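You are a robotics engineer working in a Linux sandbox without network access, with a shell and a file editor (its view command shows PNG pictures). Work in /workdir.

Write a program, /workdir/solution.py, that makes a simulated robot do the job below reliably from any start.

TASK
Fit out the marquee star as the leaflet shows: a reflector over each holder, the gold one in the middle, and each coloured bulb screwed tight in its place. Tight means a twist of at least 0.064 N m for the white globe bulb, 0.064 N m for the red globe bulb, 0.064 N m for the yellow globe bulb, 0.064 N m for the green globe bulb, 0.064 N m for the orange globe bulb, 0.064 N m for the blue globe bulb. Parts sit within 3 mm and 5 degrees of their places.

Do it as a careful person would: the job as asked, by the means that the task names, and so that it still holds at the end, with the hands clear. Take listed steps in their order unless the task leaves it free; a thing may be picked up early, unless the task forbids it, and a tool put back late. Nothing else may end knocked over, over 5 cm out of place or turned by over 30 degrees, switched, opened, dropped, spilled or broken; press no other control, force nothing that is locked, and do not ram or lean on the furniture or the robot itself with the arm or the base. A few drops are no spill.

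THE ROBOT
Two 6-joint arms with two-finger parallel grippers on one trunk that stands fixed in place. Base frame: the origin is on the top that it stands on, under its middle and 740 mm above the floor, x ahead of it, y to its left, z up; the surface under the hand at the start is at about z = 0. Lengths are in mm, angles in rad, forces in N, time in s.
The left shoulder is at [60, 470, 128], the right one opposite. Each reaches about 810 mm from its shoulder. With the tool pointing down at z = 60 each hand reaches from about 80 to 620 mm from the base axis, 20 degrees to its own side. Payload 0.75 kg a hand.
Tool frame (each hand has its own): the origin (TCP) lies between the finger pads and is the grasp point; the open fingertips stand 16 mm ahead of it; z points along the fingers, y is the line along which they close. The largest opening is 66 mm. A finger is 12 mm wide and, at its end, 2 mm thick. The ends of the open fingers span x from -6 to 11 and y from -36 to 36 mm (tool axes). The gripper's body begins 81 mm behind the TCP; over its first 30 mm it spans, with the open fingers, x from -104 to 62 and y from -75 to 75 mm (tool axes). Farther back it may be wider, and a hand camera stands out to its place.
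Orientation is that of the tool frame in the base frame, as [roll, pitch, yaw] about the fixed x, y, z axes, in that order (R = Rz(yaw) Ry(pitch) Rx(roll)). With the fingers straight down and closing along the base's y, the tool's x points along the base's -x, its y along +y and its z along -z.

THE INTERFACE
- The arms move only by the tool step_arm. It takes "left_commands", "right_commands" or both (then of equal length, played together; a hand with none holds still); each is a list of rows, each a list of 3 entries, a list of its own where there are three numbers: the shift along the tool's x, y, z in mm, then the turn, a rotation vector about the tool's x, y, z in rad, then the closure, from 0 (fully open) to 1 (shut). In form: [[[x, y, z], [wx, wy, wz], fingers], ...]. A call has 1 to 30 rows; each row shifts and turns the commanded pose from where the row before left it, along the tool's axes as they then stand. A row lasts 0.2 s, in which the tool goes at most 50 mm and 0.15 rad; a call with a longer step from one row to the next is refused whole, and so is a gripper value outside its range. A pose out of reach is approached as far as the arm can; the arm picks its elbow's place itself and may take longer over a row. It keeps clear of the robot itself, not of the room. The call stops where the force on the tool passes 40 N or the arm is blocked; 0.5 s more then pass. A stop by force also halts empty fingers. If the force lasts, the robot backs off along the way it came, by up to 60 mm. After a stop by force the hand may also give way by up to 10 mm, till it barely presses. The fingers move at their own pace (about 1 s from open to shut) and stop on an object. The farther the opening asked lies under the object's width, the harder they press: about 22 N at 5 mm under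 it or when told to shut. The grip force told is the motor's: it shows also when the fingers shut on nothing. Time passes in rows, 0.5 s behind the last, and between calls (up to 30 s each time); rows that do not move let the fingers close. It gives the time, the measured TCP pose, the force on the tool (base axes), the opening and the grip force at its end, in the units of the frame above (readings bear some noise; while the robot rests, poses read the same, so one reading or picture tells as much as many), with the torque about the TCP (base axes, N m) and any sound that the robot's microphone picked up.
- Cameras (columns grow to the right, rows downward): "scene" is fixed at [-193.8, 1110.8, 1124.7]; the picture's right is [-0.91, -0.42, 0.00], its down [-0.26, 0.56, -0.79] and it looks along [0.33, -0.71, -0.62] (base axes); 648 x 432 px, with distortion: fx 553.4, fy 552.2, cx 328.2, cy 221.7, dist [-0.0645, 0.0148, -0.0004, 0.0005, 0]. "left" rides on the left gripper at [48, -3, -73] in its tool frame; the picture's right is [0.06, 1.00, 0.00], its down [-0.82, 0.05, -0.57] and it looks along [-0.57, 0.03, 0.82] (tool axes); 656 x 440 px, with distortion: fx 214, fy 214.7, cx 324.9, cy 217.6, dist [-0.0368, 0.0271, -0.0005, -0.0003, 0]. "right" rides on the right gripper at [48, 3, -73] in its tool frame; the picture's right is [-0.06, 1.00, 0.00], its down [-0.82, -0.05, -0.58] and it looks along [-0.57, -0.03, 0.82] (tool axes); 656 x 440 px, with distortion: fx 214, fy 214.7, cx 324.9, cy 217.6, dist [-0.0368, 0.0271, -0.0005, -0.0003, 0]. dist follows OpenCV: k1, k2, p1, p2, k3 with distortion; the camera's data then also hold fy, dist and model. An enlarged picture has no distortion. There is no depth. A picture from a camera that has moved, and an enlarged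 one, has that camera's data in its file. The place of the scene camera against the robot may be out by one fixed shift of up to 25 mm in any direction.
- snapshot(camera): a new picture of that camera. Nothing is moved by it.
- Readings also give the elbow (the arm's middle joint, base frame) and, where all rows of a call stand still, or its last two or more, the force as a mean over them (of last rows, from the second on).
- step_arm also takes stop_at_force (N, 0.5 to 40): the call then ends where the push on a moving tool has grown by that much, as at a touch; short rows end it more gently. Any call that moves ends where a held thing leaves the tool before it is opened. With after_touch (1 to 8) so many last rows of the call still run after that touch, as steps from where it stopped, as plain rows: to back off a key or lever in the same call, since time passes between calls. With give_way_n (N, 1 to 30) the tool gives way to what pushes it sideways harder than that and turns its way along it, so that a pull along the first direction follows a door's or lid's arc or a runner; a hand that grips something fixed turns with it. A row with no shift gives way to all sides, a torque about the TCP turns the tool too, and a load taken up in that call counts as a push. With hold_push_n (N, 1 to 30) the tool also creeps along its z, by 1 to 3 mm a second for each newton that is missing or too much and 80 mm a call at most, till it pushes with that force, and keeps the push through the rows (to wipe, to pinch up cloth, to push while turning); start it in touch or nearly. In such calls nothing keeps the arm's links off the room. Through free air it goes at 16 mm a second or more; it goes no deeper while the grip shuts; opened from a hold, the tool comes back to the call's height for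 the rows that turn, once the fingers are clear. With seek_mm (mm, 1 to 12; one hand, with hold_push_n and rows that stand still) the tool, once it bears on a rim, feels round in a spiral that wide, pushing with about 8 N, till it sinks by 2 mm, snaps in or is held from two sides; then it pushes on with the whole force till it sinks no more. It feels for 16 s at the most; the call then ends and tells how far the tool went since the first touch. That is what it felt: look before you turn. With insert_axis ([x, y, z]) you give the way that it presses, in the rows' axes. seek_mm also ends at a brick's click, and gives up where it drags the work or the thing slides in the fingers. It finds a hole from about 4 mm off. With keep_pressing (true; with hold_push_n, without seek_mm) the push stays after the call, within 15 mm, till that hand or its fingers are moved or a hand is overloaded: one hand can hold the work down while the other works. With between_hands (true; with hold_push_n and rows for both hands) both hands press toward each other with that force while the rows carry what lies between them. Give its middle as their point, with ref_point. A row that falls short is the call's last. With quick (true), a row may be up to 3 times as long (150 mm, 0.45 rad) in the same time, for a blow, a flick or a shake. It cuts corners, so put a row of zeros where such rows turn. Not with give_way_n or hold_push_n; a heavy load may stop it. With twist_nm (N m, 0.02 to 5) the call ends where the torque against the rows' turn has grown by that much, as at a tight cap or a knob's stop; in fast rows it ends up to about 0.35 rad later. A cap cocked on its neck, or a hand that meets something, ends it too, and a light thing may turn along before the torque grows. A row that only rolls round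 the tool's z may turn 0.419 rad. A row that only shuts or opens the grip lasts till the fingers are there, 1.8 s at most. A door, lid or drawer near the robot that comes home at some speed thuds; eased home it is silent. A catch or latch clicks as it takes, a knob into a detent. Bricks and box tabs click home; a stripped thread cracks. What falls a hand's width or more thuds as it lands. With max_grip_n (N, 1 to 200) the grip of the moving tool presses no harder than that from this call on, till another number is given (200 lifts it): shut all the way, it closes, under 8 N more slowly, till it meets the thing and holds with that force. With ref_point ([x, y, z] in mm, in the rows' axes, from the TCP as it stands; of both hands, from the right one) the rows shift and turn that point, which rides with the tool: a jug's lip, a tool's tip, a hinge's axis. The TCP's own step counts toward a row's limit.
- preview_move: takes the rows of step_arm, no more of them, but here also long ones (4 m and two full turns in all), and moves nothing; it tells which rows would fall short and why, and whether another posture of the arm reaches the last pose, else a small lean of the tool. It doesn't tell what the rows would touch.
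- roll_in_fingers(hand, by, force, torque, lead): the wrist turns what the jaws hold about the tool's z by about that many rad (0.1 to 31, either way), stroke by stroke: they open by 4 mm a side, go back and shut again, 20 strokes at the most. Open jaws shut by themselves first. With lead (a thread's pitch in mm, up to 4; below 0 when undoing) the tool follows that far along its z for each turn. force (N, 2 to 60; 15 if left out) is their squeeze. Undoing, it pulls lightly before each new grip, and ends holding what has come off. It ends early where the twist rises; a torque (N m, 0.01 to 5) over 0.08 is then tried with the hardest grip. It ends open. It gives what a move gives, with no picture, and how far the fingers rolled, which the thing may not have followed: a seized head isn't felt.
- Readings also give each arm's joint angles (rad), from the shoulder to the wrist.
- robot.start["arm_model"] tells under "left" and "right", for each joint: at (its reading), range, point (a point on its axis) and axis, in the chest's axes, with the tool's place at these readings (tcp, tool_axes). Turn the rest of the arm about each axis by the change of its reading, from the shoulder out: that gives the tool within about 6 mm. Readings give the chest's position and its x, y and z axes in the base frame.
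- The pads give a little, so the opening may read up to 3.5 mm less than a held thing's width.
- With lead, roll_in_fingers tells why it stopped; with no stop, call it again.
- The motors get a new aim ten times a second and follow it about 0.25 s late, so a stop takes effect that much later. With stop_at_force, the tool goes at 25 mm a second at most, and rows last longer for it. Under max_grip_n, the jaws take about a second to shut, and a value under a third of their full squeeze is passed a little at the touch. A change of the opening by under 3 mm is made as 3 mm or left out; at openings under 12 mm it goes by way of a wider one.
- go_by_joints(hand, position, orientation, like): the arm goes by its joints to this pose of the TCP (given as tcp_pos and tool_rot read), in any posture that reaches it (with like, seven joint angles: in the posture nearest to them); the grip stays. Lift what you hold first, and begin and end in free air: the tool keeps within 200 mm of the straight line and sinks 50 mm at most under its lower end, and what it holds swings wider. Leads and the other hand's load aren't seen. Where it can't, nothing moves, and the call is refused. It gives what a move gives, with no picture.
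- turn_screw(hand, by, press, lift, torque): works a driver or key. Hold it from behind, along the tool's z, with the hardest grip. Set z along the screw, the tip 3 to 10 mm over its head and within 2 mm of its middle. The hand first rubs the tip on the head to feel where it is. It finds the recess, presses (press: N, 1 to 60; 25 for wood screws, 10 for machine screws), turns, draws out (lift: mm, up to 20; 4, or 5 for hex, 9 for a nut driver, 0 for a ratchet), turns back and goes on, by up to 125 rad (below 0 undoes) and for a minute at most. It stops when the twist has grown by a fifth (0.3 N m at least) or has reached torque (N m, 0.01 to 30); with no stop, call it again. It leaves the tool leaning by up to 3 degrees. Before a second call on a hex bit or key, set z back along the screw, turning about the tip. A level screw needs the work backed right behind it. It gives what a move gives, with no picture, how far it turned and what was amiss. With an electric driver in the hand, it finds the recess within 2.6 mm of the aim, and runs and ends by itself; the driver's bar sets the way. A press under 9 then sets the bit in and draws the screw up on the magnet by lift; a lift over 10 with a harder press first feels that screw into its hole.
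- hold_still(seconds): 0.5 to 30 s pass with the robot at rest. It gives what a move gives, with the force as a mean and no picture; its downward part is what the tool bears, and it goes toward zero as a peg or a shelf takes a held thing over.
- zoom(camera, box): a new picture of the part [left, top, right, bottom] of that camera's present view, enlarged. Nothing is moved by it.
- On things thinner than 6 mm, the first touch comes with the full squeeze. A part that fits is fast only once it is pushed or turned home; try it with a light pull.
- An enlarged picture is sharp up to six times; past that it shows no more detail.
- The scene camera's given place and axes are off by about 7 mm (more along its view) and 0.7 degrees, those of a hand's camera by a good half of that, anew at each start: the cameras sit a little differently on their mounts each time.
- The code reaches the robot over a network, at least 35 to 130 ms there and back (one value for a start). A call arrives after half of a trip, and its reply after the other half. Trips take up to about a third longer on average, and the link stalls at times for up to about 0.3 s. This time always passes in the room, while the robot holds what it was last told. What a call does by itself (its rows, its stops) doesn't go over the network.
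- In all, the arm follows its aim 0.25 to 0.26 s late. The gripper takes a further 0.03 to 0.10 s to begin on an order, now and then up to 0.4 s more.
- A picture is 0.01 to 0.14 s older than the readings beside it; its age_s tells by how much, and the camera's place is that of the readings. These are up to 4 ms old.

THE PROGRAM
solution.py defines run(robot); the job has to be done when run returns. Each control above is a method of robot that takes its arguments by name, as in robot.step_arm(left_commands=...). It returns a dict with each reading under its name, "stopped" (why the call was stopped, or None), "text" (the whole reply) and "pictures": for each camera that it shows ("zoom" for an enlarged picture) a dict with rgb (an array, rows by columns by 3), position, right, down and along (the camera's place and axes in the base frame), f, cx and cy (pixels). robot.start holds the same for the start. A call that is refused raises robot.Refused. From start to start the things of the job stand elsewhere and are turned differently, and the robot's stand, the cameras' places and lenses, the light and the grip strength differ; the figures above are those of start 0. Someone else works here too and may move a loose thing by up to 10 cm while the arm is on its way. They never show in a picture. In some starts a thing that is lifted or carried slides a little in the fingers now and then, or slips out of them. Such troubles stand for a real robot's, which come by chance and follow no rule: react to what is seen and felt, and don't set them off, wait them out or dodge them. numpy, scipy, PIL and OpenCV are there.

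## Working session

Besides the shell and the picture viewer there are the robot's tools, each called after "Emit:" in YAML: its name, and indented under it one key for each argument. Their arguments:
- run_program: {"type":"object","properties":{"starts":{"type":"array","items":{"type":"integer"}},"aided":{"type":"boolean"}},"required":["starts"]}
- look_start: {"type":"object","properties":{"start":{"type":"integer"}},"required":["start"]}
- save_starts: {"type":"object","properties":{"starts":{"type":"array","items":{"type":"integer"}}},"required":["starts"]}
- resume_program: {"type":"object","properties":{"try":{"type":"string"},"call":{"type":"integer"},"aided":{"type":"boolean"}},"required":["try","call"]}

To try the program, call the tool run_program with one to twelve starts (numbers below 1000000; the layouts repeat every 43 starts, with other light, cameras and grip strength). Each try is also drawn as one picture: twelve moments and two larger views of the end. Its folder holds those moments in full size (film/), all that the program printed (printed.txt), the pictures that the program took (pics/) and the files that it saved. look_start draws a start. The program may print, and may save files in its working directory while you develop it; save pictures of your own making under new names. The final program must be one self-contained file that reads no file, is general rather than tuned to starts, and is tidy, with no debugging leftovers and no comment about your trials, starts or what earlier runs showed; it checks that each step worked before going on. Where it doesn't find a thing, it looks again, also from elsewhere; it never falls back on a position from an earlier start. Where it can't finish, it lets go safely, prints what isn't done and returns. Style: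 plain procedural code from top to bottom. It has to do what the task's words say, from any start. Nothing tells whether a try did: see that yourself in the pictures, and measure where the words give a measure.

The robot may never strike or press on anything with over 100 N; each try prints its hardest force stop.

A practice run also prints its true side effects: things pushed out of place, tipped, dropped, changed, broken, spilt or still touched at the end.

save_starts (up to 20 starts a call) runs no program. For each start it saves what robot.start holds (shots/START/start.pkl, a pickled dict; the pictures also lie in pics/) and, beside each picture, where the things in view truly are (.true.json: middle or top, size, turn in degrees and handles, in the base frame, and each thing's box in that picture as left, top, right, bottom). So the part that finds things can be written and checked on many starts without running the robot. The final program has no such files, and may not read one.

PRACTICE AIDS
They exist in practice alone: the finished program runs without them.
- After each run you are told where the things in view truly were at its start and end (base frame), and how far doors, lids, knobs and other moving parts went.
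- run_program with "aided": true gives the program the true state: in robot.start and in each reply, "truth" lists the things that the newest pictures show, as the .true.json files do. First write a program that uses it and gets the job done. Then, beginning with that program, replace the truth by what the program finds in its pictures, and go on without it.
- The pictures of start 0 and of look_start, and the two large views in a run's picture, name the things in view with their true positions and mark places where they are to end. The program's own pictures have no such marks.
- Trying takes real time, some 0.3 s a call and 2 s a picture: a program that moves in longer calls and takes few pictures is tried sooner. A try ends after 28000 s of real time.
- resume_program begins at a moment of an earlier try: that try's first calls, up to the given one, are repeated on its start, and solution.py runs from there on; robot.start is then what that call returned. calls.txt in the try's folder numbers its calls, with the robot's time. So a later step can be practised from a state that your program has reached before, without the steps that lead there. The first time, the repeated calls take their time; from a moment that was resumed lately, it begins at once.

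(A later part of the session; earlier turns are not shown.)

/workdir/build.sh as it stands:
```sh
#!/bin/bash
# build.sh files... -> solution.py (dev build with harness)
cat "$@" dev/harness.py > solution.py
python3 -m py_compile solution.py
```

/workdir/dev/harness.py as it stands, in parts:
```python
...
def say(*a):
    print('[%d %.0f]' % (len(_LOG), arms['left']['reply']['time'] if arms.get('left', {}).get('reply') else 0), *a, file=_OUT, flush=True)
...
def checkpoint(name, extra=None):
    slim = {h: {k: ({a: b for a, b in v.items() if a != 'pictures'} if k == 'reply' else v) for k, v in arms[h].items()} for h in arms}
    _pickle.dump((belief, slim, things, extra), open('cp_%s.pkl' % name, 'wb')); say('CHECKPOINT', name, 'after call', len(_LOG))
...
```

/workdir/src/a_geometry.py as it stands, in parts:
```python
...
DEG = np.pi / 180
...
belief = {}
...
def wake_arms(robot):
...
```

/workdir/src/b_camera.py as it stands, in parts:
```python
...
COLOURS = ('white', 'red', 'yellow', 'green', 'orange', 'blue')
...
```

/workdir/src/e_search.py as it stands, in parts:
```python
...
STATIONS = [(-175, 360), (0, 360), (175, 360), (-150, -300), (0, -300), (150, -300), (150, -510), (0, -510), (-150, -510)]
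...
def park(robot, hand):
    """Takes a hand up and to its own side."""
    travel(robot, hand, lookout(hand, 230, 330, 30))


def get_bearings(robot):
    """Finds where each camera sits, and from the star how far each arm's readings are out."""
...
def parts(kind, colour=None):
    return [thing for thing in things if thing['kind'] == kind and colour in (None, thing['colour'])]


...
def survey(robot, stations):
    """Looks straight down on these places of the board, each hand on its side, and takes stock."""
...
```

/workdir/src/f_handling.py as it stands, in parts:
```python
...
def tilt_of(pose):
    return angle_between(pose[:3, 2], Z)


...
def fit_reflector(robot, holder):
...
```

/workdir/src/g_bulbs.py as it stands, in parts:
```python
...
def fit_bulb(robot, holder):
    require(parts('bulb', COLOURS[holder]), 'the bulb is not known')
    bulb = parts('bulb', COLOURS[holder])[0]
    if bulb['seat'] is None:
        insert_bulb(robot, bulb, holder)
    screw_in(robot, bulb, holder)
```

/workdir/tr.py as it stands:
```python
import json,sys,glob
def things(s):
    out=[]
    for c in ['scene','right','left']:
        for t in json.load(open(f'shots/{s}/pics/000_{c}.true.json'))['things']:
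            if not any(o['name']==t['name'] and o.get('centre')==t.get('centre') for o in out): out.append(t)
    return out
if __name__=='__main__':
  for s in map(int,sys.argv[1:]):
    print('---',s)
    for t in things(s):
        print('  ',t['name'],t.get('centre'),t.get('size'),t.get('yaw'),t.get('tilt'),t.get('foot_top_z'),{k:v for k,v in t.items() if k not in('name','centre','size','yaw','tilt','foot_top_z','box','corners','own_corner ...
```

```bash
cd /workdir; cat src/d_paths.py src/e_search.py
```

```text
# ---------------------------------------------------------------- keeping clear

def box_points(low, high, spacing=16):
    axes = [np.linspace(a, b, int((b - a) / spacing) + 2) for a, b in zip(low, high)]
    points = np.stack(np.meshgrid(*axes), -1).reshape(-1, 3)
    return points[((points == low) | (points == high)).sum(1) >= 2]


# The gripper in the tool frame: its rail, its camera and the box opposite; and one finger, with y from its pad.
GRIPPER_BODY = np.vstack([box_points([-25, -75, -111], [25, 75, -72]), box_points([25, -12, -110], [62, 12, -68]),
                          box_points([-104, -25, -135], [-25, 25, -81])])
FINGER_BODY = np.array([[-2, 0, 16], [9, 0, 17], [-2, 3, 16], [9, 3, 16], [-8, 2, 2], [12, 2, 2], [-5, 9, 2], [11, 9, 2],
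                        [-12, 3, -11], [17, 3, -11], [-8, 15, -11], [14, 15, -11], [-21, 5, -35], [25, 5, -35],
                        [-12, 26, -35], [15, 26, -35], [-22, 36, -58], [22, 36, -58]], float)


def arm_balls(hand, q):
    """Centres and radii of balls that cover the forearm and the wrist."""
    _, elbow, wrist, tool = links(hand, q)
    centres = [np.linspace(elbow[:3, 3], wrist[:3, 3], 6), np.linspace(wrist[:3, 3], carry(tool, -Z * 125), 3)]
    return np.vstack(centres), 40.0


def gripper_points(width):
    finger = FINGER_BODY + Y * width / 2
    return np.vstack([GRIPPER_BODY, finger, finger * [1, -1, 1]])


def box_distance(points, middle, half):
    outside = np.abs(points - middle) - half
    return norm(np.maximum(outside, 0)) + np.minimum(outside.max(-1), 0)


def upright_distance(sideways, above):
    return np.hypot(np.maximum(sideways, 0), np.maximum(above, 0)) + np.minimum(np.maximum(sideways, above), 0)


def star_distance(points):
    """Sideways distance from the star's body, for points in its frame."""
    angle = np.abs((np.arctan2(points[..., 1], points[..., 0]) + 36 * DEG) % (72 * DEG) - 36 * DEG)
    folded = heading(angle) * norm(points[..., :2])[..., None] - STAR_CORNERS[0]
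    side = STAR_CORNERS[1] - STAR_CORNERS[0]
    beside = folded - side * np.clip(folded @ side / (side @ side), 0, 1)[..., None]
    return norm(beside) * np.sign(beside @ np.cross(side, Z)) - 5


def thing_distance(thing, points):
    local = carry(inverse(thing['pose']), points)
    radius, height = norm(local[..., :2]), local[..., 2]
    if thing['kind'] == 'bulb':
        return np.minimum(norm(local) - GLOBE, upright_distance(radius - 8, np.abs(height + 25) - 10.5))
    return upright_distance(radius - RIM_OUTER, np.abs(height + BOWL_DEPTH / 2) - BOWL_DEPTH / 2)


def scene_distance(points, ignore=()):
    """How far points are from the table and all on it; the leaflet and the room beside the board count as solid."""
    on_board, on_star = carry(inverse(placed(BOARD)), points), carry(inverse(placed(STAR)), points)
    height, beside_star = points[..., 2], star_distance(on_star)
    distances = [height, box_distance(on_board, 0, MAT_HALF + [6, 6, MAT_Z]),
                 upright_distance(beside_star, height - FACE_Z),
                 upright_distance(np.abs(beside_star + 2.5) - 2.5, height - RIM_Z),
                 upright_distance(norm((on_star[..., None, :] - HOLDERS)[..., :2]).min(-1) - HOLDER_RADIUS,
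                                  height - HOLDER_Z),
                 upright_distance(np.abs(on_board[..., 1]) - 250, 0.94 * (172 - on_board[..., 0]) + 0.34 * height),
                 upright_distance(430 - on_board[..., 1], height - 95),
                 norm(points[..., :2]) - 70]
    distances += [box_distance(on_board, rack, RACK_HALF + Z * RACK_Z) for rack in RACKS]
    distances += [thing_distance(thing, points) for thing in things if not any(thing is other for other in ignore)]
    return np.min(distances, 0)


def clearance(hand, q, width, ignore=(), load=None):
    """The least gap that the arm, and the load that it holds, leave at this posture; the fingertips need less."""
    tool = true_pose(hand, q)
    points = gripper_points(width)
    credit = np.interp(points[:, 2], [-35, 2, 16], [0, 4, 7])
    if load is not None:
        points = np.vstack([points] + [carry(load['grip'], cloud[::3]) for cloud in body_of(load)])
    points = carry(tool, points)
    centres, radius = arm_balls(hand, q)
    other = other_hand(hand)
    others = np.vstack([arm_balls(other, arms[other]['q'])[0], carry(true_pose(other), gripper_points(OPEN)[::4])])
    gaps = scene_distance(np.vstack([points, centres]), (*ignore, load))
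    gaps[:len(credit)] += credit
    gaps[len(points):] -= radius
    between = norm(np.vstack([points[::3], centres])[:, None] - others).min() - 2 * radius
    return min(gaps.min(), between)


def travel(robot, hand, pose, margin=15):
    """Goes to a pose through free air, over what is in the way."""
    arm = arms[hand]
    start, goal = arm['q'], readings_for(hand, pose)

    def gap(q):
        return clearance(hand, q, arm['width'], load=arm['held'])

    needed = min(margin, gap(start) - 1, gap(goal) - 1)
    ways = []
    for rise in (0, 0.08, 0.16, 0.26, 0.38):
        lift = np.array([0, -rise, 0, 0, 0, 0])
        way = [start + lift, goal + lift, goal] if rise else [goal]
        least = min(gap(q) for a, b in zip([start] + way, way) for q in pieces(hand, a, b, 25))
        ways.append((least, way))
        if least >= needed:
            break
    stopped = drive(robot, hand, max(ways, key=lambda entry: entry[0])[1])
    require(not stopped, stopped)


def choose_pose(hand, candidates, width, ignore=(), least=8, room=0.05):
    """Of (cost, pose) pairs, the cheapest that leaves the least gap and joint room; the pose is None if there is none."""
    rated = []
    for cost, pose in candidates:
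        q = readings_for(hand, pose)
        if joint_room(q) > room:
            rated.append((cost + 3 * max(0.4 - joint_room(q), 0) + 0.03 * np.abs(q - arms[hand]['q']).sum(), q, pose))
    best = (np.inf, None)
    for cost, q, pose in sorted(rated, key=lambda entry: entry[0]):
        if cost >= best[0]:
            break
        gap = clearance(hand, q, width, ignore)
        cost += 0.12 * max(max(least, 8) + 6 - gap, 0)
        if gap > least and cost < best[0]:
            best = (cost, pose)
    return best


def outward(hand, point):
    return np.arctan2(*(point - SHOULDER[hand])[1::-1])


def viewpoint(hand, point, distance, facing=None, dip=0.0):
    """A pose from which the camera, facing that way and dipped by so much, sees a point ahead of the fingers."""
    out = outward(hand, point)
    facing = out if facing is None else facing
    return choose_pose(hand, [
        (abs(lean) * 2 + abs(roll) + extra / 40,
         tool_pose(point, out, lean) @ frame(rotvec=Z * (out - facing + roll)) @ turn(Y, -dip) @ frame(-Z * (distance + extra)))
        for lean in np.array([0, 10, -10, 20, 30, 45]) * DEG for roll in (0, 0.6, -0.6, 1.2, -1.2)
        for extra in (0, 30, 60)], OPEN, least=14)[1]


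def look(robot, hand, point=None, radius=45):
    """Takes a picture, and an enlarged one of a point; corrects the estimate by them."""
    pictures = [snap(robot, hand)]
    held = arms[hand]['held']
    if held is not None:
        held['pose'] = true_pose(hand) @ held['grip']
    counts = locate(pictures)
    say('look', hand, pictures[0].get('call'), counts.ravel())  # DEV
    for thing in things:
        if thing['seat'] is not None:
            thing['pose'] = placed(STAR) @ thing['seat']
    if held is not None:
        held['pose'] = true_pose(hand) @ held['grip']
    if point is not None:
        pictures.append(enlarge(robot, pictures[0], point, radius))
    return pictures


# ---------------------------------------------------------------- looking round

SIDE = {'left': 1, 'right': -1}
# High places from which a hand looks across the table: x, y toward its own side, and its turn toward the other side.
LOOKOUTS = [(280, 230, 20), (340, 130, 55), (340, 50, 90), (260, 30, 60), (420, 60, 110), (300, -20, 75),
            (380, 200, 0), (220, 120, 40)]
# Places of the board from above which all the parts show, and further ones for a part that has gone astray.
STATIONS = [(-175, 360), (0, 360), (175, 360), (-150, -300), (0, -300), (150, -300), (150, -510), (0, -510), (-150, -510)]
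MORE_STATIONS = [(-190, 240), (-60, 240), (100, 260), (60, 110), (-80, 110), (-190, 60), (-190, -100), (-60, -90),
                 (70, -100), (90, -200), (-90, -200), (-200, -260), (-80, -410), (80, -410), (210, -400)]


def lookout(hand, x, y, turned):
    position = np.array([x, y * SIDE[hand], 225])
    yaw = outward(hand, position)
    return tool_pose(position, yaw, 8 * DEG) @ turn(Z, yaw + SIDE[hand] * turned * DEG)


def park(robot, hand):
    """Takes a hand up and to its own side."""
    travel(robot, hand, lookout(hand, 230, 330, 30))


def get_bearings(robot):
    """Finds where each camera sits, and from the star how far each arm's readings are out."""
    for hand in HANDS:
        drive(robot, hand, [readings_for(hand, lookout(hand, 230, 330, 30))])
    for hand in HANDS:
        pictures, mounted = [], False
        for place in LOOKOUTS:
            drive(robot, hand, [readings_for(hand, lookout(hand, *place))])
            pictures.append(snap(robot, hand))
            mounted = mounted or (len(pictures) >= 3 and calibrate_mount(hand, pictures))
            if mounted and catch_star(pictures[-1], [0, 0, 0]) and (hand == 'right' or find_hanger(pictures[-1])):
                break
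        else:
            raise RuntimeError('the star was not found')
        if hand == 'left':
            expect_board()
        for picture in pictures[::-1] + pictures:
            locate([picture])
        park(robot, hand)


def table_grid(cell, height):
    """Points of the table round the board."""
    x, y = np.mgrid[-300:300:cell, -600:520:cell]
    return carry(placed(BOARD), np.dstack([x, y, np.full(x.shape, height)]))


def steepness(picture, points):
    """A weight for how squarely from above a picture sees each point."""
    sight = picture['pose'][:3, 3] - points
    return (sight[..., 2] / norm(sight)) ** 4


def ring_places(pictures):
    """Places where edges run round in rings of a reflector's size, the clearest first."""
    cell = 1.5
    ground = table_grid(cell, 22.0)
    rows, columns = np.mgrid[-18:19, -18:19] * cell
    radius, doubled = np.hypot(rows, columns), 2 * np.arctan2(rows, columns)
    ring = ((radius > 7) & (radius < 27)) / np.maximum(radius, 1)
    ring = np.float32(ring / ring.sum())
    total, weight = 0, 0.1
    for picture in pictures:
        pixels = project(picture, ground)
        seen = in_view(without_things(picture, things), pixels)
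        edges = grain(sample(picture['rgb'], pixels), seen, 0.8)
        total += steepness(picture, ground) * (cv2.filter2D(edges[..., 0], -1, ring * np.cos(doubled))
                                               + cv2.filter2D(edges[..., 1], -1, ring * np.sin(doubled)))
        weight += steepness(picture, ground) * cv2.filter2D(np.float32(seen), -1, ring)
    score = total / weight
    peaks = (score == ndimage.maximum_filter(score, 21)) & (score > 0.15)
    return ground[peaks][np.argsort(-score[peaks])]


def spot_globe(pictures, colour):
    """The place that looks most like a globe of that colour in all pictures, and how much."""
    centres = np.vstack([table_grid(4.0, height).reshape(-1, 3) for height in (20.0, 31.0, 43.0, 54.0)])
    pixels = [project(picture, centres) for picture in pictures]
    tinted = np.any([has_tint(sample(picture['rgb'], at), colour) & in_view(picture, at)
                     for picture, at in zip(pictures, pixels)], 0)
    centres = centres[tinted & (scene_distance(centres, things) > 12)]
    if not len(centres):
        return None, 0
    likeness = np.array([globe_likeness(picture, colour, centres) for picture in pictures])
    weights = np.array([steepness(picture, centres) for picture in pictures]) * np.isfinite(likeness)
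    score = np.nansum(likeness * weights, 0) / (weights.sum(0) + 0.05)
    return centres[score.argmax()], score.max()


def best_views(pictures, point, count):
    """The pictures that show a place best."""
    return sorted(pictures, key=lambda p: -steepness(p, point) * in_view(p, project(p, point + CIRCLE * 25)).mean() ** 3
                  / norm(p['pose'][:3, 3] - point))[:count]


def metal_of(pictures, pose):
    """A gold reflector shows far less blue, against its red, than a silver one that mirrors the wood."""
    points = carry(pose, np.vstack([CIRCLE * 23.7, CIRCLE * 20 - Z * 8.5, CIRCLE * 16 - Z * 10.5]))
    colours = []
    for picture in pictures:
        pixels = project(picture, points)
        colours += list(sample(picture['rgb'], pixels)[in_view(picture, pixels)])
    red, _, blue = np.transpose(colours) + 3
    return 'gold' if np.percentile(blue / red, 10) < 0.34 else 'silver'


def parts(kind, colour=None):
    return [thing for thing in things if thing['kind'] == kind and colour in (None, thing['colour'])]


def forget(thing):
    things[:] = [other for other in things if other is not thing]


def take_stock(pictures):
    """Adds the parts that the pictures show and that are not yet known."""
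    for place in ring_places(pictures)[:24]:
        if len(parts('reflector')) == len(HOLDERS):
            break
        views = best_views(pictures, place, 2)
        pose, share = search_reflector(views, place, 10)
        if share > 0.45 and all(norm(thing['pose'][:3, 3] - pose[:3, 3]) > 25 for thing in things):
            things.append({'kind': 'reflector', 'colour': metal_of(views, pose), 'pose': pose, 'seat': None})
    for colour in COLOURS:
        if not parts('bulb', colour):
            centre, likeness = spot_globe(pictures, colour)
            if likeness > 0.35:
                things.append({'kind': 'bulb', 'colour': colour, 'pose': frame(centre), 'seat': None})


def survey(robot, stations):
    """Looks straight down on these places of the board, each hand on its side, and takes stock."""
    pictures = []
    for hand in HANDS:
        places = [carry(placed(BOARD), [x, y, 20]) for x, y in stations if (y > 0) == (hand == 'left')]
        for place in places:
            pose = viewpoint(hand, place, 170, -SIDE[hand] * np.pi / 2)
            if pose is not None:
                travel(robot, hand, pose)
                pictures += look(robot, hand)
        if places:
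            park(robot, hand)
    take_stock(pictures)
```

```bash
cd /workdir; cat src/f_handling.py src/g_bulbs.py; cat dev/common.py dev/e7.py dev/lib.py
```

```text
# ---------------------------------------------------------------- picking up and setting down

# Per kind of part: the openings to take it and to let it go with, the grip force, and the opening that it then shows.
OPENING = {'reflector': OPEN, 'bulb': 58.0}
RELEASE = {'reflector': 59.0, 'bulb': 52.0}
GRIP_FORCE = {'reflector': 10, 'bulb': 8}
HELD_WIDTH = {'reflector': 49.5, 'bulb': 38.1}
# Heights of the origins over a holder's top: of a seated reflector, and of a bulb set in and screwed home.
REFLECTOR_SEATED, BULB_SET_IN, BULB_HOME = 2.1, 32.8, 25.0


def holder_pose(holder, height=0.0):
    return placed(STAR) @ frame(HOLDERS[holder] + Z * height)


def tilt_of(pose):
    return angle_between(pose[:3, 2], Z)


def raised(pose, height):
    return frame(Z * height) @ pose


def holding(hand, grip, pose, width, ignore, **margins):
    """The cost and pose of the tool that best holds a part, with this grip, at a pose; the part may spin."""
    tools = [pose @ turn(Z, spin) @ inverse(grip) for spin in np.arange(0, 360, 12) * DEG]
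    leans = [np.pi - tilt_of(tool) for tool in tools]
    candidates = [(lean / 2, tool) for lean, tool in zip(leans, tools) if lean < 50 * DEG]
    return choose_pose(hand, candidates, width, ignore, **margins)


def plan_grasp(thing, grips, target=None):
    """The cost, hand and tool pose of taking a part by one of the (cost, grip) pairs, so that it can go to a target."""
    kind, best = thing['kind'], (np.inf, None, None)
    for hand in HANDS:
        for cost, grip in grips:
            if cost >= best[0]:
                continue
            more, tool = holding(hand, grip, thing['pose'], OPENING[kind], [thing], least=6.5)
            if tool is not None and target is not None:
                more += holding(hand, grip, target, RELEASE[kind], [thing])[0]
            if cost + more < best[0]:
                best = (cost + more, hand, tool)
    return best


def use(robot, hand):
    """Gets the other hand out of the way."""
    other = other_hand(hand)
    if SIDE[other] * true_pose(other)[1, 3] < 250 or true_pose(other)[2, 3] < 180:
        park(robot, other)


def move_on(robot, hand, goal):
    stopped = slide(robot, hand, goal)
    require(not stopped, stopped)


def measure_held(robot, hand):
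    """Finds how the part lies in the fingers."""
    arm = arms[hand]
    thing = arm['held']
    require(abs(arm['width'] - HELD_WIDTH[thing['kind']]) < 2.5, 'the part has slipped out')
    middle = carry(true_pose(hand) @ thing['grip'], -Z * 8)
    picture = look(robot, hand, middle, 32)[1]
    pose = refit(picture, thing)
    require(pose is not None, 'the part does not show in the fingers')
    thing.update(pose=pose, grip=inverse(true_pose(hand)) @ pose)
    kp('held', [picture], thing['kind'], thing['colour'], pose); say('grip', thing['grip'][:3, 3], thing['grip'][:3, 2] / DEG, 'tilt %.1f' % (tilt_of(pose) / DEG))  # DEV


def refit(picture, thing):
    """The pose of a part that is at or near its believed one in an enlarged picture; None if it is not there."""
    if thing['kind'] == 'reflector':
        fits = [fit_thing('reflector', thing['pose'], [picture], 2, 0.06, (4, 2.5, 1.5, 1, 1)),
                fit_thing('reflector', thing['pose'], [picture], 4, 0.2, (10, 6, 4, 2.5, 1.5, 1, 1))]
        pose, counts = max(fits, key=lambda fit: fit[1][0, 0])
        say('refit', picture['call'], counts.ravel())  # DEV
        return pose if counts[0, 0] > 0.55 * max(counts[0, 1], 60) else None
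    centre, share = fit_globe(picture, thing['colour'], thing['pose'][:3, 3], 8, 6)
    if share < 0.5 or tinted_share(picture, thing['colour'], centre[None], (0.35, 0.8))[0] < 0.4:
        return None
    axes = [thing['pose'][:3, :3] @ axis for axis in axes_between(0, 30 * DEG, 6 * DEG)]
    pose, counts = search_axis([picture], [centre], thing['colour'], axes)
    say('refit', picture['call'], counts.ravel(), '%.2f' % share)  # DEV
    return pose if counts[1, 0] >= 14 else frame(centre - thing['pose'][:3, 3]) @ thing['pose']


def pick_up(robot, hand, thing, tool):
    """Takes a part with the tool at this pose, after a last look from just above, and lifts it."""
    kind, arm = thing['kind'], arms[hand]
    use(robot, hand)
    if abs(arm['width'] - OPENING[kind]) > 2:
        set_grip(robot, hand, OPENING[kind])
    travel(robot, hand, raised(tool, 42))
    picture = look(robot, hand, thing['pose'][:3, 3], 40)[1]
    pose = refit(picture, thing)
    kp('hover', [picture], kind, thing['colour'], pose)  # DEV
    require(pose is not None, 'the part is no longer where it was')
    shift = pose[:3, 3] - thing['pose'][:3, 3]
    say('hover shift', shift)  # DEV
    tool, thing['pose'] = frame(shift) @ tool, frame(shift) @ thing['pose']
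    point = carry(inverse(tool), thing['pose'][:3, 3])
    move_on(robot, hand, tool)
    settle(robot, hand, tool, point, 1.3)
    rep(hand, 'at part', tool, point)  # DEV
    width = set_grip(robot, hand, 0, max_grip_n=GRIP_FORCE[kind])
    require(abs(width - HELD_WIDTH[kind]) < 2.5, 'the fingers did not close on the part')
    thing.update(seat=None, grip=inverse(true_pose(hand)) @ thing['pose'])
    thing['grip'][1, 3] = 0
    arm['held'] = thing
    move_on(robot, hand, raised(true_pose(hand), 25))
    measure_held(robot, hand)


def let_go(robot, hand):
    """Opens the fingers and lifts them clear."""
    arm = arms[hand]
    thing, arm['held'] = arm['held'], None
    thing['pose'] = true_pose(hand) @ thing['grip']
    set_grip(robot, hand, RELEASE[thing['kind']])
    move_on(robot, hand, raised(true_pose(hand), 40))


def tool_over(hand, holder, height):
    """The tool pose nearest to the present one that holds the part upright at this height over a holder."""
    grip = arms[hand]['held']['grip']
    pose = true_pose(hand) @ grip
    upright = swing(pose[:3, 2], Z) @ pose
    upright[:3, 3] = holder_pose(holder, height)[:3, 3]
    return upright @ inverse(grip)


def line_up(robot, hand, holder, depth):
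    """Brings the held part's lower end, which lies depth under its origin, just over a holder's mouth."""
    thing = arms[hand]['held']
    for _ in range(8):
        goal, end = tool_over(hand, holder, depth), carry(thing['grip'], -Z * depth)
        error, aside = miss(hand, goal, end), norm(final_steps(hand, goal, end)[2])
        say('line up', error, 'aside %.2f' % aside)  # DEV
        if tilt_of(thing['pose']) > 2.5 * DEG or aside > 5 or not -12 < error[2] < -1:
            move_on(robot, hand, raised(goal, 8))
        elif aside > 0.95:
            steer(robot, hand, goal, end, 0.75)
        else:
            return
        measure_held(robot, hand)
    raise RuntimeError('the part could not be lined up with its holder')


def carry_to(robot, hand, holder, depth):
    """Carries the held part to a little above a holder."""
    thing = arms[hand]['held']
    tool = holding(hand, thing['grip'], holder_pose(holder, seat_height(thing)), RELEASE[thing['kind']], [thing],
                   least=4, room=-0.05)[1]
    if tool is None:
        return False
    travel(robot, hand, raised(tool, depth - seat_height(thing) + 20))
    measure_held(robot, hand)
    return True


def seat_height(thing):
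    return REFLECTOR_SEATED if thing['kind'] == 'reflector' else BULB_SET_IN


def offset_from(holder, pose):
    """Where a pose's origin is against a holder's top."""
    return pose[:3, 3] - holder_pose(holder)[:3, 3]


# ---------------------------------------------------------------- the reflectors

def reflector_grip(lean):
    """The fingers take a reflector by its outer wall, their tips 10 mm under its rim."""
    pad = np.array([3.5 + 3 * np.sin(lean), 0, 12])
    depth = 10.5 - 5 * np.cos(lean) - (5.5 - 3 * abs(np.sin(lean))) * abs(np.sin(lean))
    return inverse(tool_pose(-Z * depth, 0, lean) @ frame(-pad))


REFLECTOR_GRIPS = [(abs(lean - 10) / 100, reflector_grip(lean * DEG)) for lean in (10, 0, 20, -10, 28, 35, -20, 42, -30)]


def nearest_hand(point):
    return min(HANDS, key=lambda hand: norm(point - SHOULDER[hand]))


def examine_reflector(robot, thing):
    """Looks at a reflector from close by; forgets it if it is not there."""
    place = thing['pose'][:3, 3]
    hand = nearest_hand(place)
    use(robot, hand)
    pose = viewpoint(hand, place, 75)
    require(pose is not None, 'a reflector is out of sight')
    travel(robot, hand, pose)
    picture = look(robot, hand, place, 45)[1]
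    pose = refit(picture, thing)
    if pose is None:
        forget(thing)
    require(pose is not None, 'a reflector is no longer where it was')
    thing['pose'] = pose


def put_on(robot, hand, holder):
    """Lowers the held reflector over a holder; tells whether it went all the way down."""
    thing = arms[hand]['held']
    line_up(robot, hand, holder, BOWL_DEPTH)
    end = carry(thing['grip'], -Z * BOWL_DEPTH)
    entry, goal = tool_over(hand, holder, BOWL_DEPTH - 3), tool_over(hand, holder, REFLECTOR_SEATED - 1.5)
    aim = arms[hand]['aim']
    send(robot, hand, [aim + final_steps(hand, entry, end)[0], aim + sum(final_steps(hand, goal, end)[:2])])
    measure_held(robot, hand)
    offset = offset_from(holder, thing['pose'])
    rep(hand, 'put on', goal, end); say('offset', offset)  # DEV
    return offset[2] < REFLECTOR_SEATED + 6 and norm(offset[:2]) < 3.5


def fit_reflector(robot, holder):
    colour = 'silver' if holder else 'gold'
    loose = [thing for thing in parts('reflector', colour) if thing['seat'] is None]
    require(loose, 'no loose %s reflector is known' % colour)
    target = holder_pose(holder, REFLECTOR_SEATED)
    in_the_way = [thing for thing in loose if thing['pose'][2, 3] > RIM_Z]
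    thing, (_, hand, tool) = min(((thing, plan_grasp(thing, REFLECTOR_GRIPS, target)) for thing in in_the_way or loose),
                                 key=lambda entry: entry[1][0])
    require(hand, 'a reflector is out of reach')
    pick_up(robot, hand, thing, tool)
    require(carry_to(robot, hand, holder, BOWL_DEPTH), 'the holder is out of reach')
    for _ in range(3):
        if put_on(robot, hand, holder):
            break
        move_on(robot, hand, raised(true_pose(hand), 15))
        measure_held(robot, hand)
    else:
        raise RuntimeError('the reflector did not go over its holder')
    let_go(robot, hand)
    thing['pose'] = holder_pose(holder, REFLECTOR_SEATED)
    pose = refit(look(robot, hand, thing['pose'][:3, 3], 35)[1], thing)
    require(pose is not None, 'the reflector does not show on its holder')
    offset = offset_from(holder, pose)
    say('seated', holder, offset, tilt_of(pose) / DEG)  # DEV
    thing['pose'] = pose
    require(norm(offset[:2]) < 2.5 and offset[2] < REFLECTOR_SEATED + 3.5 and tilt_of(pose) < 5 * DEG,
            'the reflector is not seated')
    thing['seat'] = frame(HOLDERS[holder] + Z * REFLECTOR_SEATED)


# ---------------------------------------------------------------- the bulbs

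def bulb_grip(angle, side):
    """The fingers take a bulb by its globe, its cap that far from their direction and that far round from the camera."""
    return frame([1.5, 0, 3]) @ swing(Z, -heading(side * DEG) * np.sin(angle * DEG) - Z * np.cos(angle * DEG))


# With the first grips the camera sees the cap go into a holder; the others only serve to lay a bulb down better.
FITTING_GRIPS = [(abs(angle - 32) / 40 + abs(side) / 50, bulb_grip(angle, side))
                 for side in (0, 25, -25) for angle in (32, 38, 26, 44)]
TURNING_GRIPS = [(abs(angle - 75) / 100 + abs(side) / 150, bulb_grip(angle, side))
                 for side in (0, 28, -28, 180, 152, -152) for angle in (75, 60, 90, 105, 45, 120, 135)]
LYING_TILT = 64 * DEG
TIGHT = 0.13
# Places of the board's frame at which a part may be laid down.
RESTING_PLACES = [(x, y, MAT_Z if abs(y) < MAT_HALF[1] else 0) for y in (-267, -440, -480, 200, 280, -160)
                  for x in (0, -60, 60, -110, 110)]


def view_globe(robot, hand, bulb, distance, facing=None, dip=0.0):
    """An enlarged picture of a bulb; takes over where its globe is."""
    place = bulb['pose'][:3, 3]
    pose = viewpoint(hand, place, distance, facing, dip)
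    require(pose is not None, 'a bulb is out of sight')
    travel(robot, hand, pose)
    pictures = look(robot, hand, place, 55)
    centre = search_globe(pictures, bulb['colour'], place)
    kp('globe', pictures, bulb['colour'], place, centre)  # DEV
    if centre is None:
        forget(bulb)
    require(centre is not None, 'the bulb is no longer where it was')
    bulb['pose'] = frame(centre - place) @ bulb['pose']
    return pictures[1], centre


def examine_bulb(robot, bulb):
    """Finds how a bulb stands or lies, from above and from beside it."""
    hand = nearest_hand(bulb['pose'][:3, 3])
    use(robot, hand)
    above, centre = view_globe(robot, hand, bulb, 70)
    if norm(carry(placed(BOARD), RACK_HOLES + Z * COLLAR_END) - centre).min() < 7:
        bulb['pose'] = frame(centre)
        return
    axes = axes_between(48 * DEG, 140 * DEG)
    bulb['pose'] = search_axis([above], [centre], bulb['colour'], axes)[0]
    out = outward(hand, centre)
    across = (np.arctan2(*bulb['pose'][1::-1, 2]) - out) % np.pi - np.pi / 2
    beside, second = view_globe(robot, hand, bulb, 55, out + across, 20 * DEG)
    bulb['pose'], counts = search_axis([above, beside], [centre, second], bulb['colour'], axes)
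    say('lies', bulb['pose'][:3, 3], 'tilt %.0f way %.0f' % (tilt_of(bulb['pose']) / DEG, np.arctan2(*bulb['pose'][1::-1, 2]) / DEG), counts.ravel())  # DEV


def free_places(thing):
    """Points of the board or the table with nothing near, the nearest first."""
    places = carry(placed(BOARD), RESTING_PLACES)
    places = places[scene_distance(places + Z * 34, [thing]) > 32]
    return places[np.argsort(norm(places - thing['pose'][:3, 3]))]


def plan_turning(hand, bulb):
    """The tool pose that lays the held bulb down best for a grip that fits it."""
    best = (np.inf, None)
    for number, place in enumerate(free_places(bulb)):
        for way in np.arange(0, 360, 15) * DEG:
            spot = frame(place + Z * GLOBE, Z * way)
            cost = number / 10 + min(3, *(cost + holding(hand, grip, spot @ turn(Y, LYING_TILT), OPENING['bulb'], [bulb], least=10)[0]
                                           for cost, grip in FITTING_GRIPS[:2]))
            for more_tilt in np.array([3, 20, 40]) * DEG:
                if cost + 3 * more_tilt < best[0]:
                    more, tool = holding(hand, bulb['grip'], spot @ turn(Y, LYING_TILT + more_tilt), RELEASE['bulb'], [bulb])
                    best = min(best, (cost + 3 * more_tilt + more, tool), key=lambda entry: entry[0])
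        if best[0] < 1.6 + number / 5:
            break
    say('turning cost %.2f' % best[0], number)  # DEV
    return best[1]


def put_down(robot, hand, tool):
    """Sets the held part down with the tool at this pose."""
    require(tool is not None, 'there is no room to lay a part down')
    thing = arms[hand]['held']
    travel(robot, hand, raised(tool, 25))
    look(robot, hand)
    move_on(robot, hand, raised(tool, 5))
    sink(robot, hand, raised(tool, -3), thing['grip'][:3, 3])
    rep(hand, 'put down', tool, thing['grip'][:3, 3])  # DEV
    let_go(robot, hand)


def set_in(robot, hand, holder):
    """Lowers the held bulb's cap into a holder; tells whether it is in."""
    bulb = arms[hand]['held']
    line_up(robot, hand, holder, CAP_END)
    for _ in range(3):
        sink(robot, hand, tool_over(hand, holder, BULB_SET_IN - 2.5), carry(bulb['grip'], -Z * CAP_END))
        measure_held(robot, hand)
        globe, tip = offset_from(holder, bulb['pose']), offset_from(holder, bulb['pose'] @ frame(-Z * CAP_END))
        say('set in: globe', globe, 'tip', tip)  # DEV
        if norm(tip[:2]) > 2.5 or tilt_of(bulb['pose']) > 9 * DEG:
            return False
        if globe[2] < BULB_SET_IN + 1.3:
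            return True
    return False


def insert_bulb(robot, bulb, holder):
    """Takes a bulb to its holder and leaves it standing there, laying it down first if its grip does not serve."""
    target = holder_pose(holder, BULB_SET_IN)
    for _ in range(4):
        examine_bulb(robot, bulb)
        hand, tool = plan_grasp(bulb, FITTING_GRIPS, target)[1:]
        if hand is None:
            hand, tool = plan_grasp(bulb, TURNING_GRIPS)[1:]
        require(hand, 'the bulb is out of reach')
        say('planned', hand, (inverse(tool) @ bulb['pose'])[:3, 2] / DEG, 'lean %.0f' % (180 - tilt_of(tool) / DEG))  # DEV
        pick_up(robot, hand, bulb, tool)
        cap = -bulb['grip'][:3, 2]
        if cap[0] > 0.3 and cap[2] > 0.6 and carry_to(robot, hand, holder, CAP_END):
            break
        put_down(robot, hand, plan_turning(hand, bulb))
    else:
        raise RuntimeError('the bulb could not be taken by a grip that fits it')
    for _ in range(4):
        if set_in(robot, hand, holder):
            break
        move_on(robot, hand, raised(true_pose(hand), 12))
        measure_held(robot, hand)
    else:
        raise RuntimeError('the cap did not go into its holder')
    let_go(robot, hand)
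    bulb['seat'] = frame(HOLDERS[holder] + Z * BULB_SET_IN)


def roll(robot, hand, angle, step=0.4, **options):
    """Turns the tool about its own axis; returns why it was stopped, or None."""
    arm = arms[hand]
    count = int(abs(angle) / step) + 1
    rows = [[[0, 0, 0], [0, 0, angle / count], arm['closure']]] * count
    stopped = note(robot.step_arm(**{hand + '_commands': rows}, **options))['stopped']
    arm['aim'] = arm['aim'] + np.eye(6)[5] * angle
    if stopped:
        forget_aim(hand)
    return stopped


def screwing_pose(hand, centre, wrist):
    """The tool upright round a globe, with its last joint at this angle."""
    pose = tool_pose(centre + Z * 2, outward(hand, centre))
    return pose @ turn(Z, wrist - readings_for(hand, pose)[5])


def globe_on(robot, hand, bulb, holder):
    """Where the bulb's globe is against the holder's top."""
    near = carry(placed(STAR), bulb['seat'][:3, 3])
    picture = look(robot, hand, near, 32)[1]
    centre, share = fit_globe(picture, bulb['colour'], carry(placed(STAR), bulb['seat'][:3, 3]), 8, 5)
    offset = offset_from(holder, frame(centre))
    kp('on', [picture], bulb['colour'], centre); say('globe on', offset, '%.2f' % share)  # DEV
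    standing = share > 0.5 and tinted_share(picture, bulb['colour'], centre[None], (0.35, 0.8))[0] > 0.4
    if not standing or norm(offset[:2]) > 4.5 or offset[2] > CAP_END:
        bulb['seat'] = None
        raise RuntimeError('the bulb does not stand in its holder')
    bulb['seat'] = frame(HOLDERS[holder] + Z * offset[2])
    return offset


def screw_in(robot, bulb, holder):
    """Screws a bulb home stroke by stroke, until the twist has risen and the globe is all the way down."""
    centre = holder_pose(holder, BULB_SET_IN)[:3, 3]
    hand = max(HANDS, key=lambda hand: readings_for(hand, screwing_pose(hand, centre, 0))[2])
    arm = arms[hand]
    use(robot, hand)
    set_grip(robot, hand, RELEASE['bulb'])
    back = swing(-Z, heading(outward(hand, centre)) * 0.15 - Z)
    travel(robot, hand, frame(centre + Z * 40) @ back @ frame(-centre) @ screwing_pose(hand, centre, -2.5))
    height = globe_on(robot, hand, bulb, holder)[2]
    move_on(robot, hand, screwing_pose(hand, holder_pose(holder, height + 2)[:3, 3], -2.5))
    for _ in range(10):
        height = globe_on(robot, hand, bulb, holder)[2]
        goal = screwing_pose(hand, holder_pose(holder, height)[:3, 3], arm['q'][5])
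        ok = settle(robot, hand, goal, Z * 2, 0.8)
        rep(hand, 'settled %s' % ok, goal, Z * 2)  # DEV
        width = set_grip(robot, hand, 0, max_grip_n=10)
        require(abs(width - HELD_WIDTH['bulb']) < 2.5, 'the fingers did not close on the bulb')
        sink(robot, hand, raised(true_pose(hand), -2.5), Z * 2)
        start = arm['q'][5]
        stopped = roll(robot, hand, 2.5 - start, twist_nm=TIGHT)
        rep(hand, 'stroke %.2f' % (arm['q'][5] - start))  # DEV
        if stopped:
            start = arm['q'][5]
            stopped = roll(robot, hand, 0.3, 0.04, twist_nm=TIGHT)
            rep(hand, 'again %.2f' % (arm['q'][5] - start))  # DEV
        set_grip(robot, hand, RELEASE['bulb'])
        if stopped and globe_on(robot, hand, bulb, holder)[2] < BULB_HOME + 2:
            bulb['tight'] = True
            break
        roll(robot, hand, -2.5 - arm['q'][5])
    centre = true_pose(hand)[:3, 3]
    move_on(robot, hand, frame(centre + Z * 40) @ back @ frame(-centre) @ true_pose(hand))
    require(bulb.get('tight'), 'the bulb did not get tight')


def fit_bulb(robot, holder):
    require(parts('bulb', COLOURS[holder]), 'the bulb is not known')
    bulb = parts('bulb', COLOURS[holder])[0]
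    if bulb['seat'] is None:
        insert_bulb(robot, bulb, holder)
    screw_in(robot, bulb, holder)

def kp(tag,P,*a): keep(tag,[{k:v for k,v in p.items() if k in('hand','q','width','zoom','f','centre','dist','pose','call')} for p in P],{h:arms[h]['mount'] for h in HANDS},belief['mean'].copy(),*a)
_as_picture=as_picture
def as_picture(*a,**k):
    p=_as_picture(*a,**k);p['call']=len(_LOG)-1;return p
def dev_truth(robot):
    T=robot.start['truth'];s=[t for t in T if t['name']=='marquee star'][0]
    M=placed(STAR)@frame(-(np.array(s['centre'])-[23.6,0,0])*[1,1,0])
    return [(t['name'].split()[0],'bulb' if 'bulb' in t['name'] else 'reflector',carry(M,t['centre']),t['tilt']) for t in T if 'bulb' in t['name'] or 'reflector' in t['name']]
def rep(hand,tag,goal=None,pt=(0,0,0)):
    r=arms[hand]['reply'];say(tag,'tcp',carry(true_pose(hand),pt),'miss',miss(hand,goal,pt) if goal is not None else '','F',np.array(r[hand+'_ft_force']),'T',np.array(r[hand+'_torque']),'w',r[hand+'_grip_width'],r[hand+'_grasp_force'],r.get('sound',''))
def watch(robot,hand,pt,tag,radius=35):
    P=look(robot,hand,pt,radius);kp(tag,P);say('watch',tag,P[1]['call'])
def tru(r,name):
    return [(t['centre'],t['yaw'],t['tilt']) for t in r.get('truth',[]) if t['name'].startswith(name)]

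def run(robot):
    wake_arms(robot);get_bearings(robot);say('world',belief['mean'][50:])
    survey(robot,STATIONS)
    for t in things: say(t['kind'],t['colour'],t['pose'][:3,3],'%.0f'%(tilt_of(t['pose'])/DEG))
    checkpoint('surveyed')
    for holder in range(6):
        say('=== reflector',holder);fit_reflector(robot,holder)
    park(robot,'left');checkpoint('reflectors')
    for h in HANDS:
        use(robot,h);travel(robot,h,viewpoint(h,holder_pose(0)[:3,3],120));look(robot,h)
    park(robot,'right')
import sys,pickle,glob,os
for f in sorted(glob.glob('/workdir/src/*.py')): exec(compile(open(f).read(),f,'exec'))
np.set_printoptions(precision=2,suppress=True,linewidth=220)
def load(run):
    run=glob.glob('/workdir/runs/'+run+'*')[0]
    st,L,K=pickle.load(open(run+'/log.pkl','rb'));return run,st,L,K
def data_of(run,L,i):
    k,p=list(L[i][2]['pictures'].items())[0]
    F=sorted((f for f in glob.glob(run+'/pics/*.png') if '/000_' not in f),key=lambda f:int(os.path.basename(f).split('_')[0]))
    f=F[-sum(len(l[2].get('pictures') or ()) for l in L[i:])];assert k in f,(f,k)
    return dict(p,rgb=cv2.imread(f)[...,::-1].copy())
def grid(ims,cols,out='/workdir/pics/m.png',scale=1):
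    h=max(i.shape[0] for i in ims);w=max(i.shape[1] for i in ims);rows=-(-len(ims)//cols)
    W=np.zeros((h*rows,w*cols,3),np.uint8)
    for k,i in enumerate(ims): W[h*(k//cols):h*(k//cols)+i.shape[0],w*(k%cols):w*(k%cols)+i.shape[1]]=i
    cv2.imwrite(out,cv2.resize(W,None,fx=scale,fy=scale,interpolation=cv2.INTER_AREA)[...,::-1])
def dots(im,px,col=(0,255,0),r=1):
    for u in px.reshape(-1,2):
        if np.isfinite(u).all() and abs(u).max()<3000: cv2.circle(im,(int(u[0]*16),int(u[1]*16)),int(16*r),col,-1,cv2.LINE_AA,4)
    return im
def img(p): return np.ascontiguousarray(np.clip(p['rgb'],0,255).astype(np.uint8))
class Fake:
    def __init__(s,st): s.start=st
    def go_by_joints(s,**k): return s.start
def restore(run,L,k):
    """k = keep record from kp -> pictures"""
    for h in HANDS: arms[h]['mount']=k[3][h]
    belief['mean']=k[4].copy();P=[]
    for m in k[2]:
        p=as_picture(data_of(run,L,m['call']),m['hand'],m['zoom']);p.update(m);P.append(p)
    return P
def show(p,kind=None,pose=None,crop=None):
    im=img(p)
    if pose is not None:
        for _,_,px in outline(kind,pose,p): dots(im,px)
    return im
def say(*a): pass
def kp(*a): pass
def rep(*a): pass
def from_cp(path):
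    b,a,t,extra=pickle.load(open(glob.glob('/workdir/runs/'+path+'.pkl')[0],'rb'));belief.update(b);arms.update(a);things[:]=t
```

```bash
cd /workdir; cat dev/harness.py dev/e8.py v1.py tr2.py; ls runs | tail -20; nproc; free -g
```

```text
import pickle as _pickle, time as _time, traceback as _tb
np.set_printoptions(precision=2, suppress=True, linewidth=220)
_OUT = open('out.txt', 'w')
_LOG = []
_KEEP = []
def say(*a):
    print('[%d %.0f]' % (len(_LOG), arms['left']['reply']['time'] if arms.get('left', {}).get('reply') else 0), *a, file=_OUT, flush=True)
def keep(*a): _KEEP.append((len(_LOG),) + a)
def checkpoint(name, extra=None):
    slim = {h: {k: ({a: b for a, b in v.items() if a != 'pictures'} if k == 'reply' else v) for k, v in arms[h].items()} for h in arms}
    _pickle.dump((belief, slim, things, extra), open('cp_%s.pkl' % name, 'wb')); say('CHECKPOINT', name, 'after call', len(_LOG))
def resume(robot, path):
    b, a, t, extra = _pickle.load(open('/workdir/runs/' + path + '.pkl', 'rb'))
    belief.update(b); arms.update(a); things[:] = t
    return extra
class _Rec:
    def __init__(s, r): s._r = r; s.start = r.start; s.Refused = r.Refused
    def __getattr__(s, name):
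        def call(**kw):
            r = getattr(s._r, name)(**kw)
            slim = dict(r)
            if r.get('pictures'): slim['pictures'] = {k: {a: b for a, b in p.items() if a != 'rgb'} for k, p in r['pictures'].items()}
            _LOG.append((name, kw, slim, {h: np.array(arms[h].get('aim', np.zeros(6))) for h in arms}))
            if r.get('stopped'): say('STOPPED', name, r['stopped'])
            return r
        return call
_run = run
def run(robot):
    try: _run(_Rec(robot))
    except Exception: say(_tb.format_exc()); print('CRASH', _tb.format_exc()[-300:])
    _pickle.dump((robot.start, _LOG, _KEEP), open('log.pkl', 'wb'))

def run(robot):
    wake_arms(robot);h='right'
    drive(robot,'left',[readings_for('left',lookout('left',230,330,30))])
    def raw(tag,d,n=1):
        send(robot,h,[arms[h]['aim']+np.array(d)*1e-3/n*(i+1) for i in range(n)]);keep(tag)
    for name,pose in (('lean',tool_pose(np.array([352,-47,150.]),outward(h,np.array([352,-47,0.])),30*DEG)),('vert',tool_pose(np.array([352,-47,150.]),outward(h,np.array([352,-47,0.])),0))):
        drive(robot,h,[readings_for(h,raised(pose,30))]);slide(robot,h,pose);keep(name)
        for i in range(6): raw('zero',np.zeros(6))
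        for i in range(2): note(robot.hold_still(seconds=1.5));keep('hold')
        raw('unlead',[0,-19,0,0,0,0])
        for i in range(6): raw('zero',np.zeros(6))
        for i in range(12): raw('w+',[0,0,0,0,2,0])
        for i in range(12): raw('w-',[0,0,0,0,-2,0])
        for i in range(10): raw('r+',[0,0,0,2,0,0])
        for i in range(14): raw('s+',[0,3,0,0,0,0])
        for n in (1,4):
            for i in range(6):
                raw('up',[0,-70,0,0,0,0]);raw('down%d'%n,[0,70,0,0,0,0],n)
        for i in range(6):
            raw('up',[-10,-70,-30,-15,-20,0]);raw('downall',[10,70,30,15,20,0],2)
exec(open('dev/lib.py').read())
run,st,L,K=load(sys.argv[1]);cols=int(sys.argv[2]);sc=float(sys.argv[3]);ims=[]
for i in map(int,sys.argv[4:]):
    im=data_of(run,L,i)['rgb'];cv2.putText(im,str(i),(5,25),0,.9,(0,255,0),2);ims.append(im)
grid(ims,cols,scale=sc)
from tr import *
import sys
for s in map(int,sys.argv[1:]):
    T=things(s)
    print('---',s, [ (t['name'][8:],t['centre'],t.get('yaw')) for t in T if t['name'].startswith('marquee')], [(t['name'],t['centre']) for t in T if not any(k in t['name'] for k in ['marquee','bulb','reflector','board'])])
    print('   R',' '.join('%s(%d,%d,%d|t%d)'%(t['name'][0],*t['centre'],t['tilt']) for t in T if 'reflector' in t['name']))
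    print('   B',' '.join('%s(%d,%d,%d|t%d)'%(t['name'][0],*t['centre'],t['tilt']) for t in T if 'bulb' in t['name']))
012_start23
012_start5
012_start6
013_start17
014_start17
015_start17
016_start0
016_start11
016_start14
016_start20
016_start26
016_start29
016_start5
016_start6
016_start7
016_start9
017_start14
017_start17
017_start5
018_start5
2
               total        used        free      shared  buff/cache   available
Mem:               3           0           3           0           0           3
Swap:              0           0           0
```

```bash
cd /workdir; cat > dev/e9.py <<'EOF'

def run(robot):
    wake_arms(robot);get_bearings(robot);say('world',belief['mean'][50:])
    survey(robot,STATIONS)
    for t in things: say(t['kind'],t['colour'],t['pose'][:3,3],'%.0f'%(tilt_of(t['pose'])/DEG))
    checkpoint('surveyed')
    for holder in (0,5,1,4,2,3):
        say('=== reflector',holder);fit_reflector(robot,holder);checkpoint('r%d'%holder)
    for holder in sorted(range(6),key=lambda h:(h>0,-parts('bulb',COLOURS[h])[0]['pose'][2,3])):
        say('=== bulb',holder,COLOURS[holder]);fit_bulb(robot,holder);checkpoint('b%d'%holder)
    park(robot,'left');park(robot,'right')
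EOF
./build.sh src/*.py dev/common.py dev/e9.py
```

```text
(no output)
```

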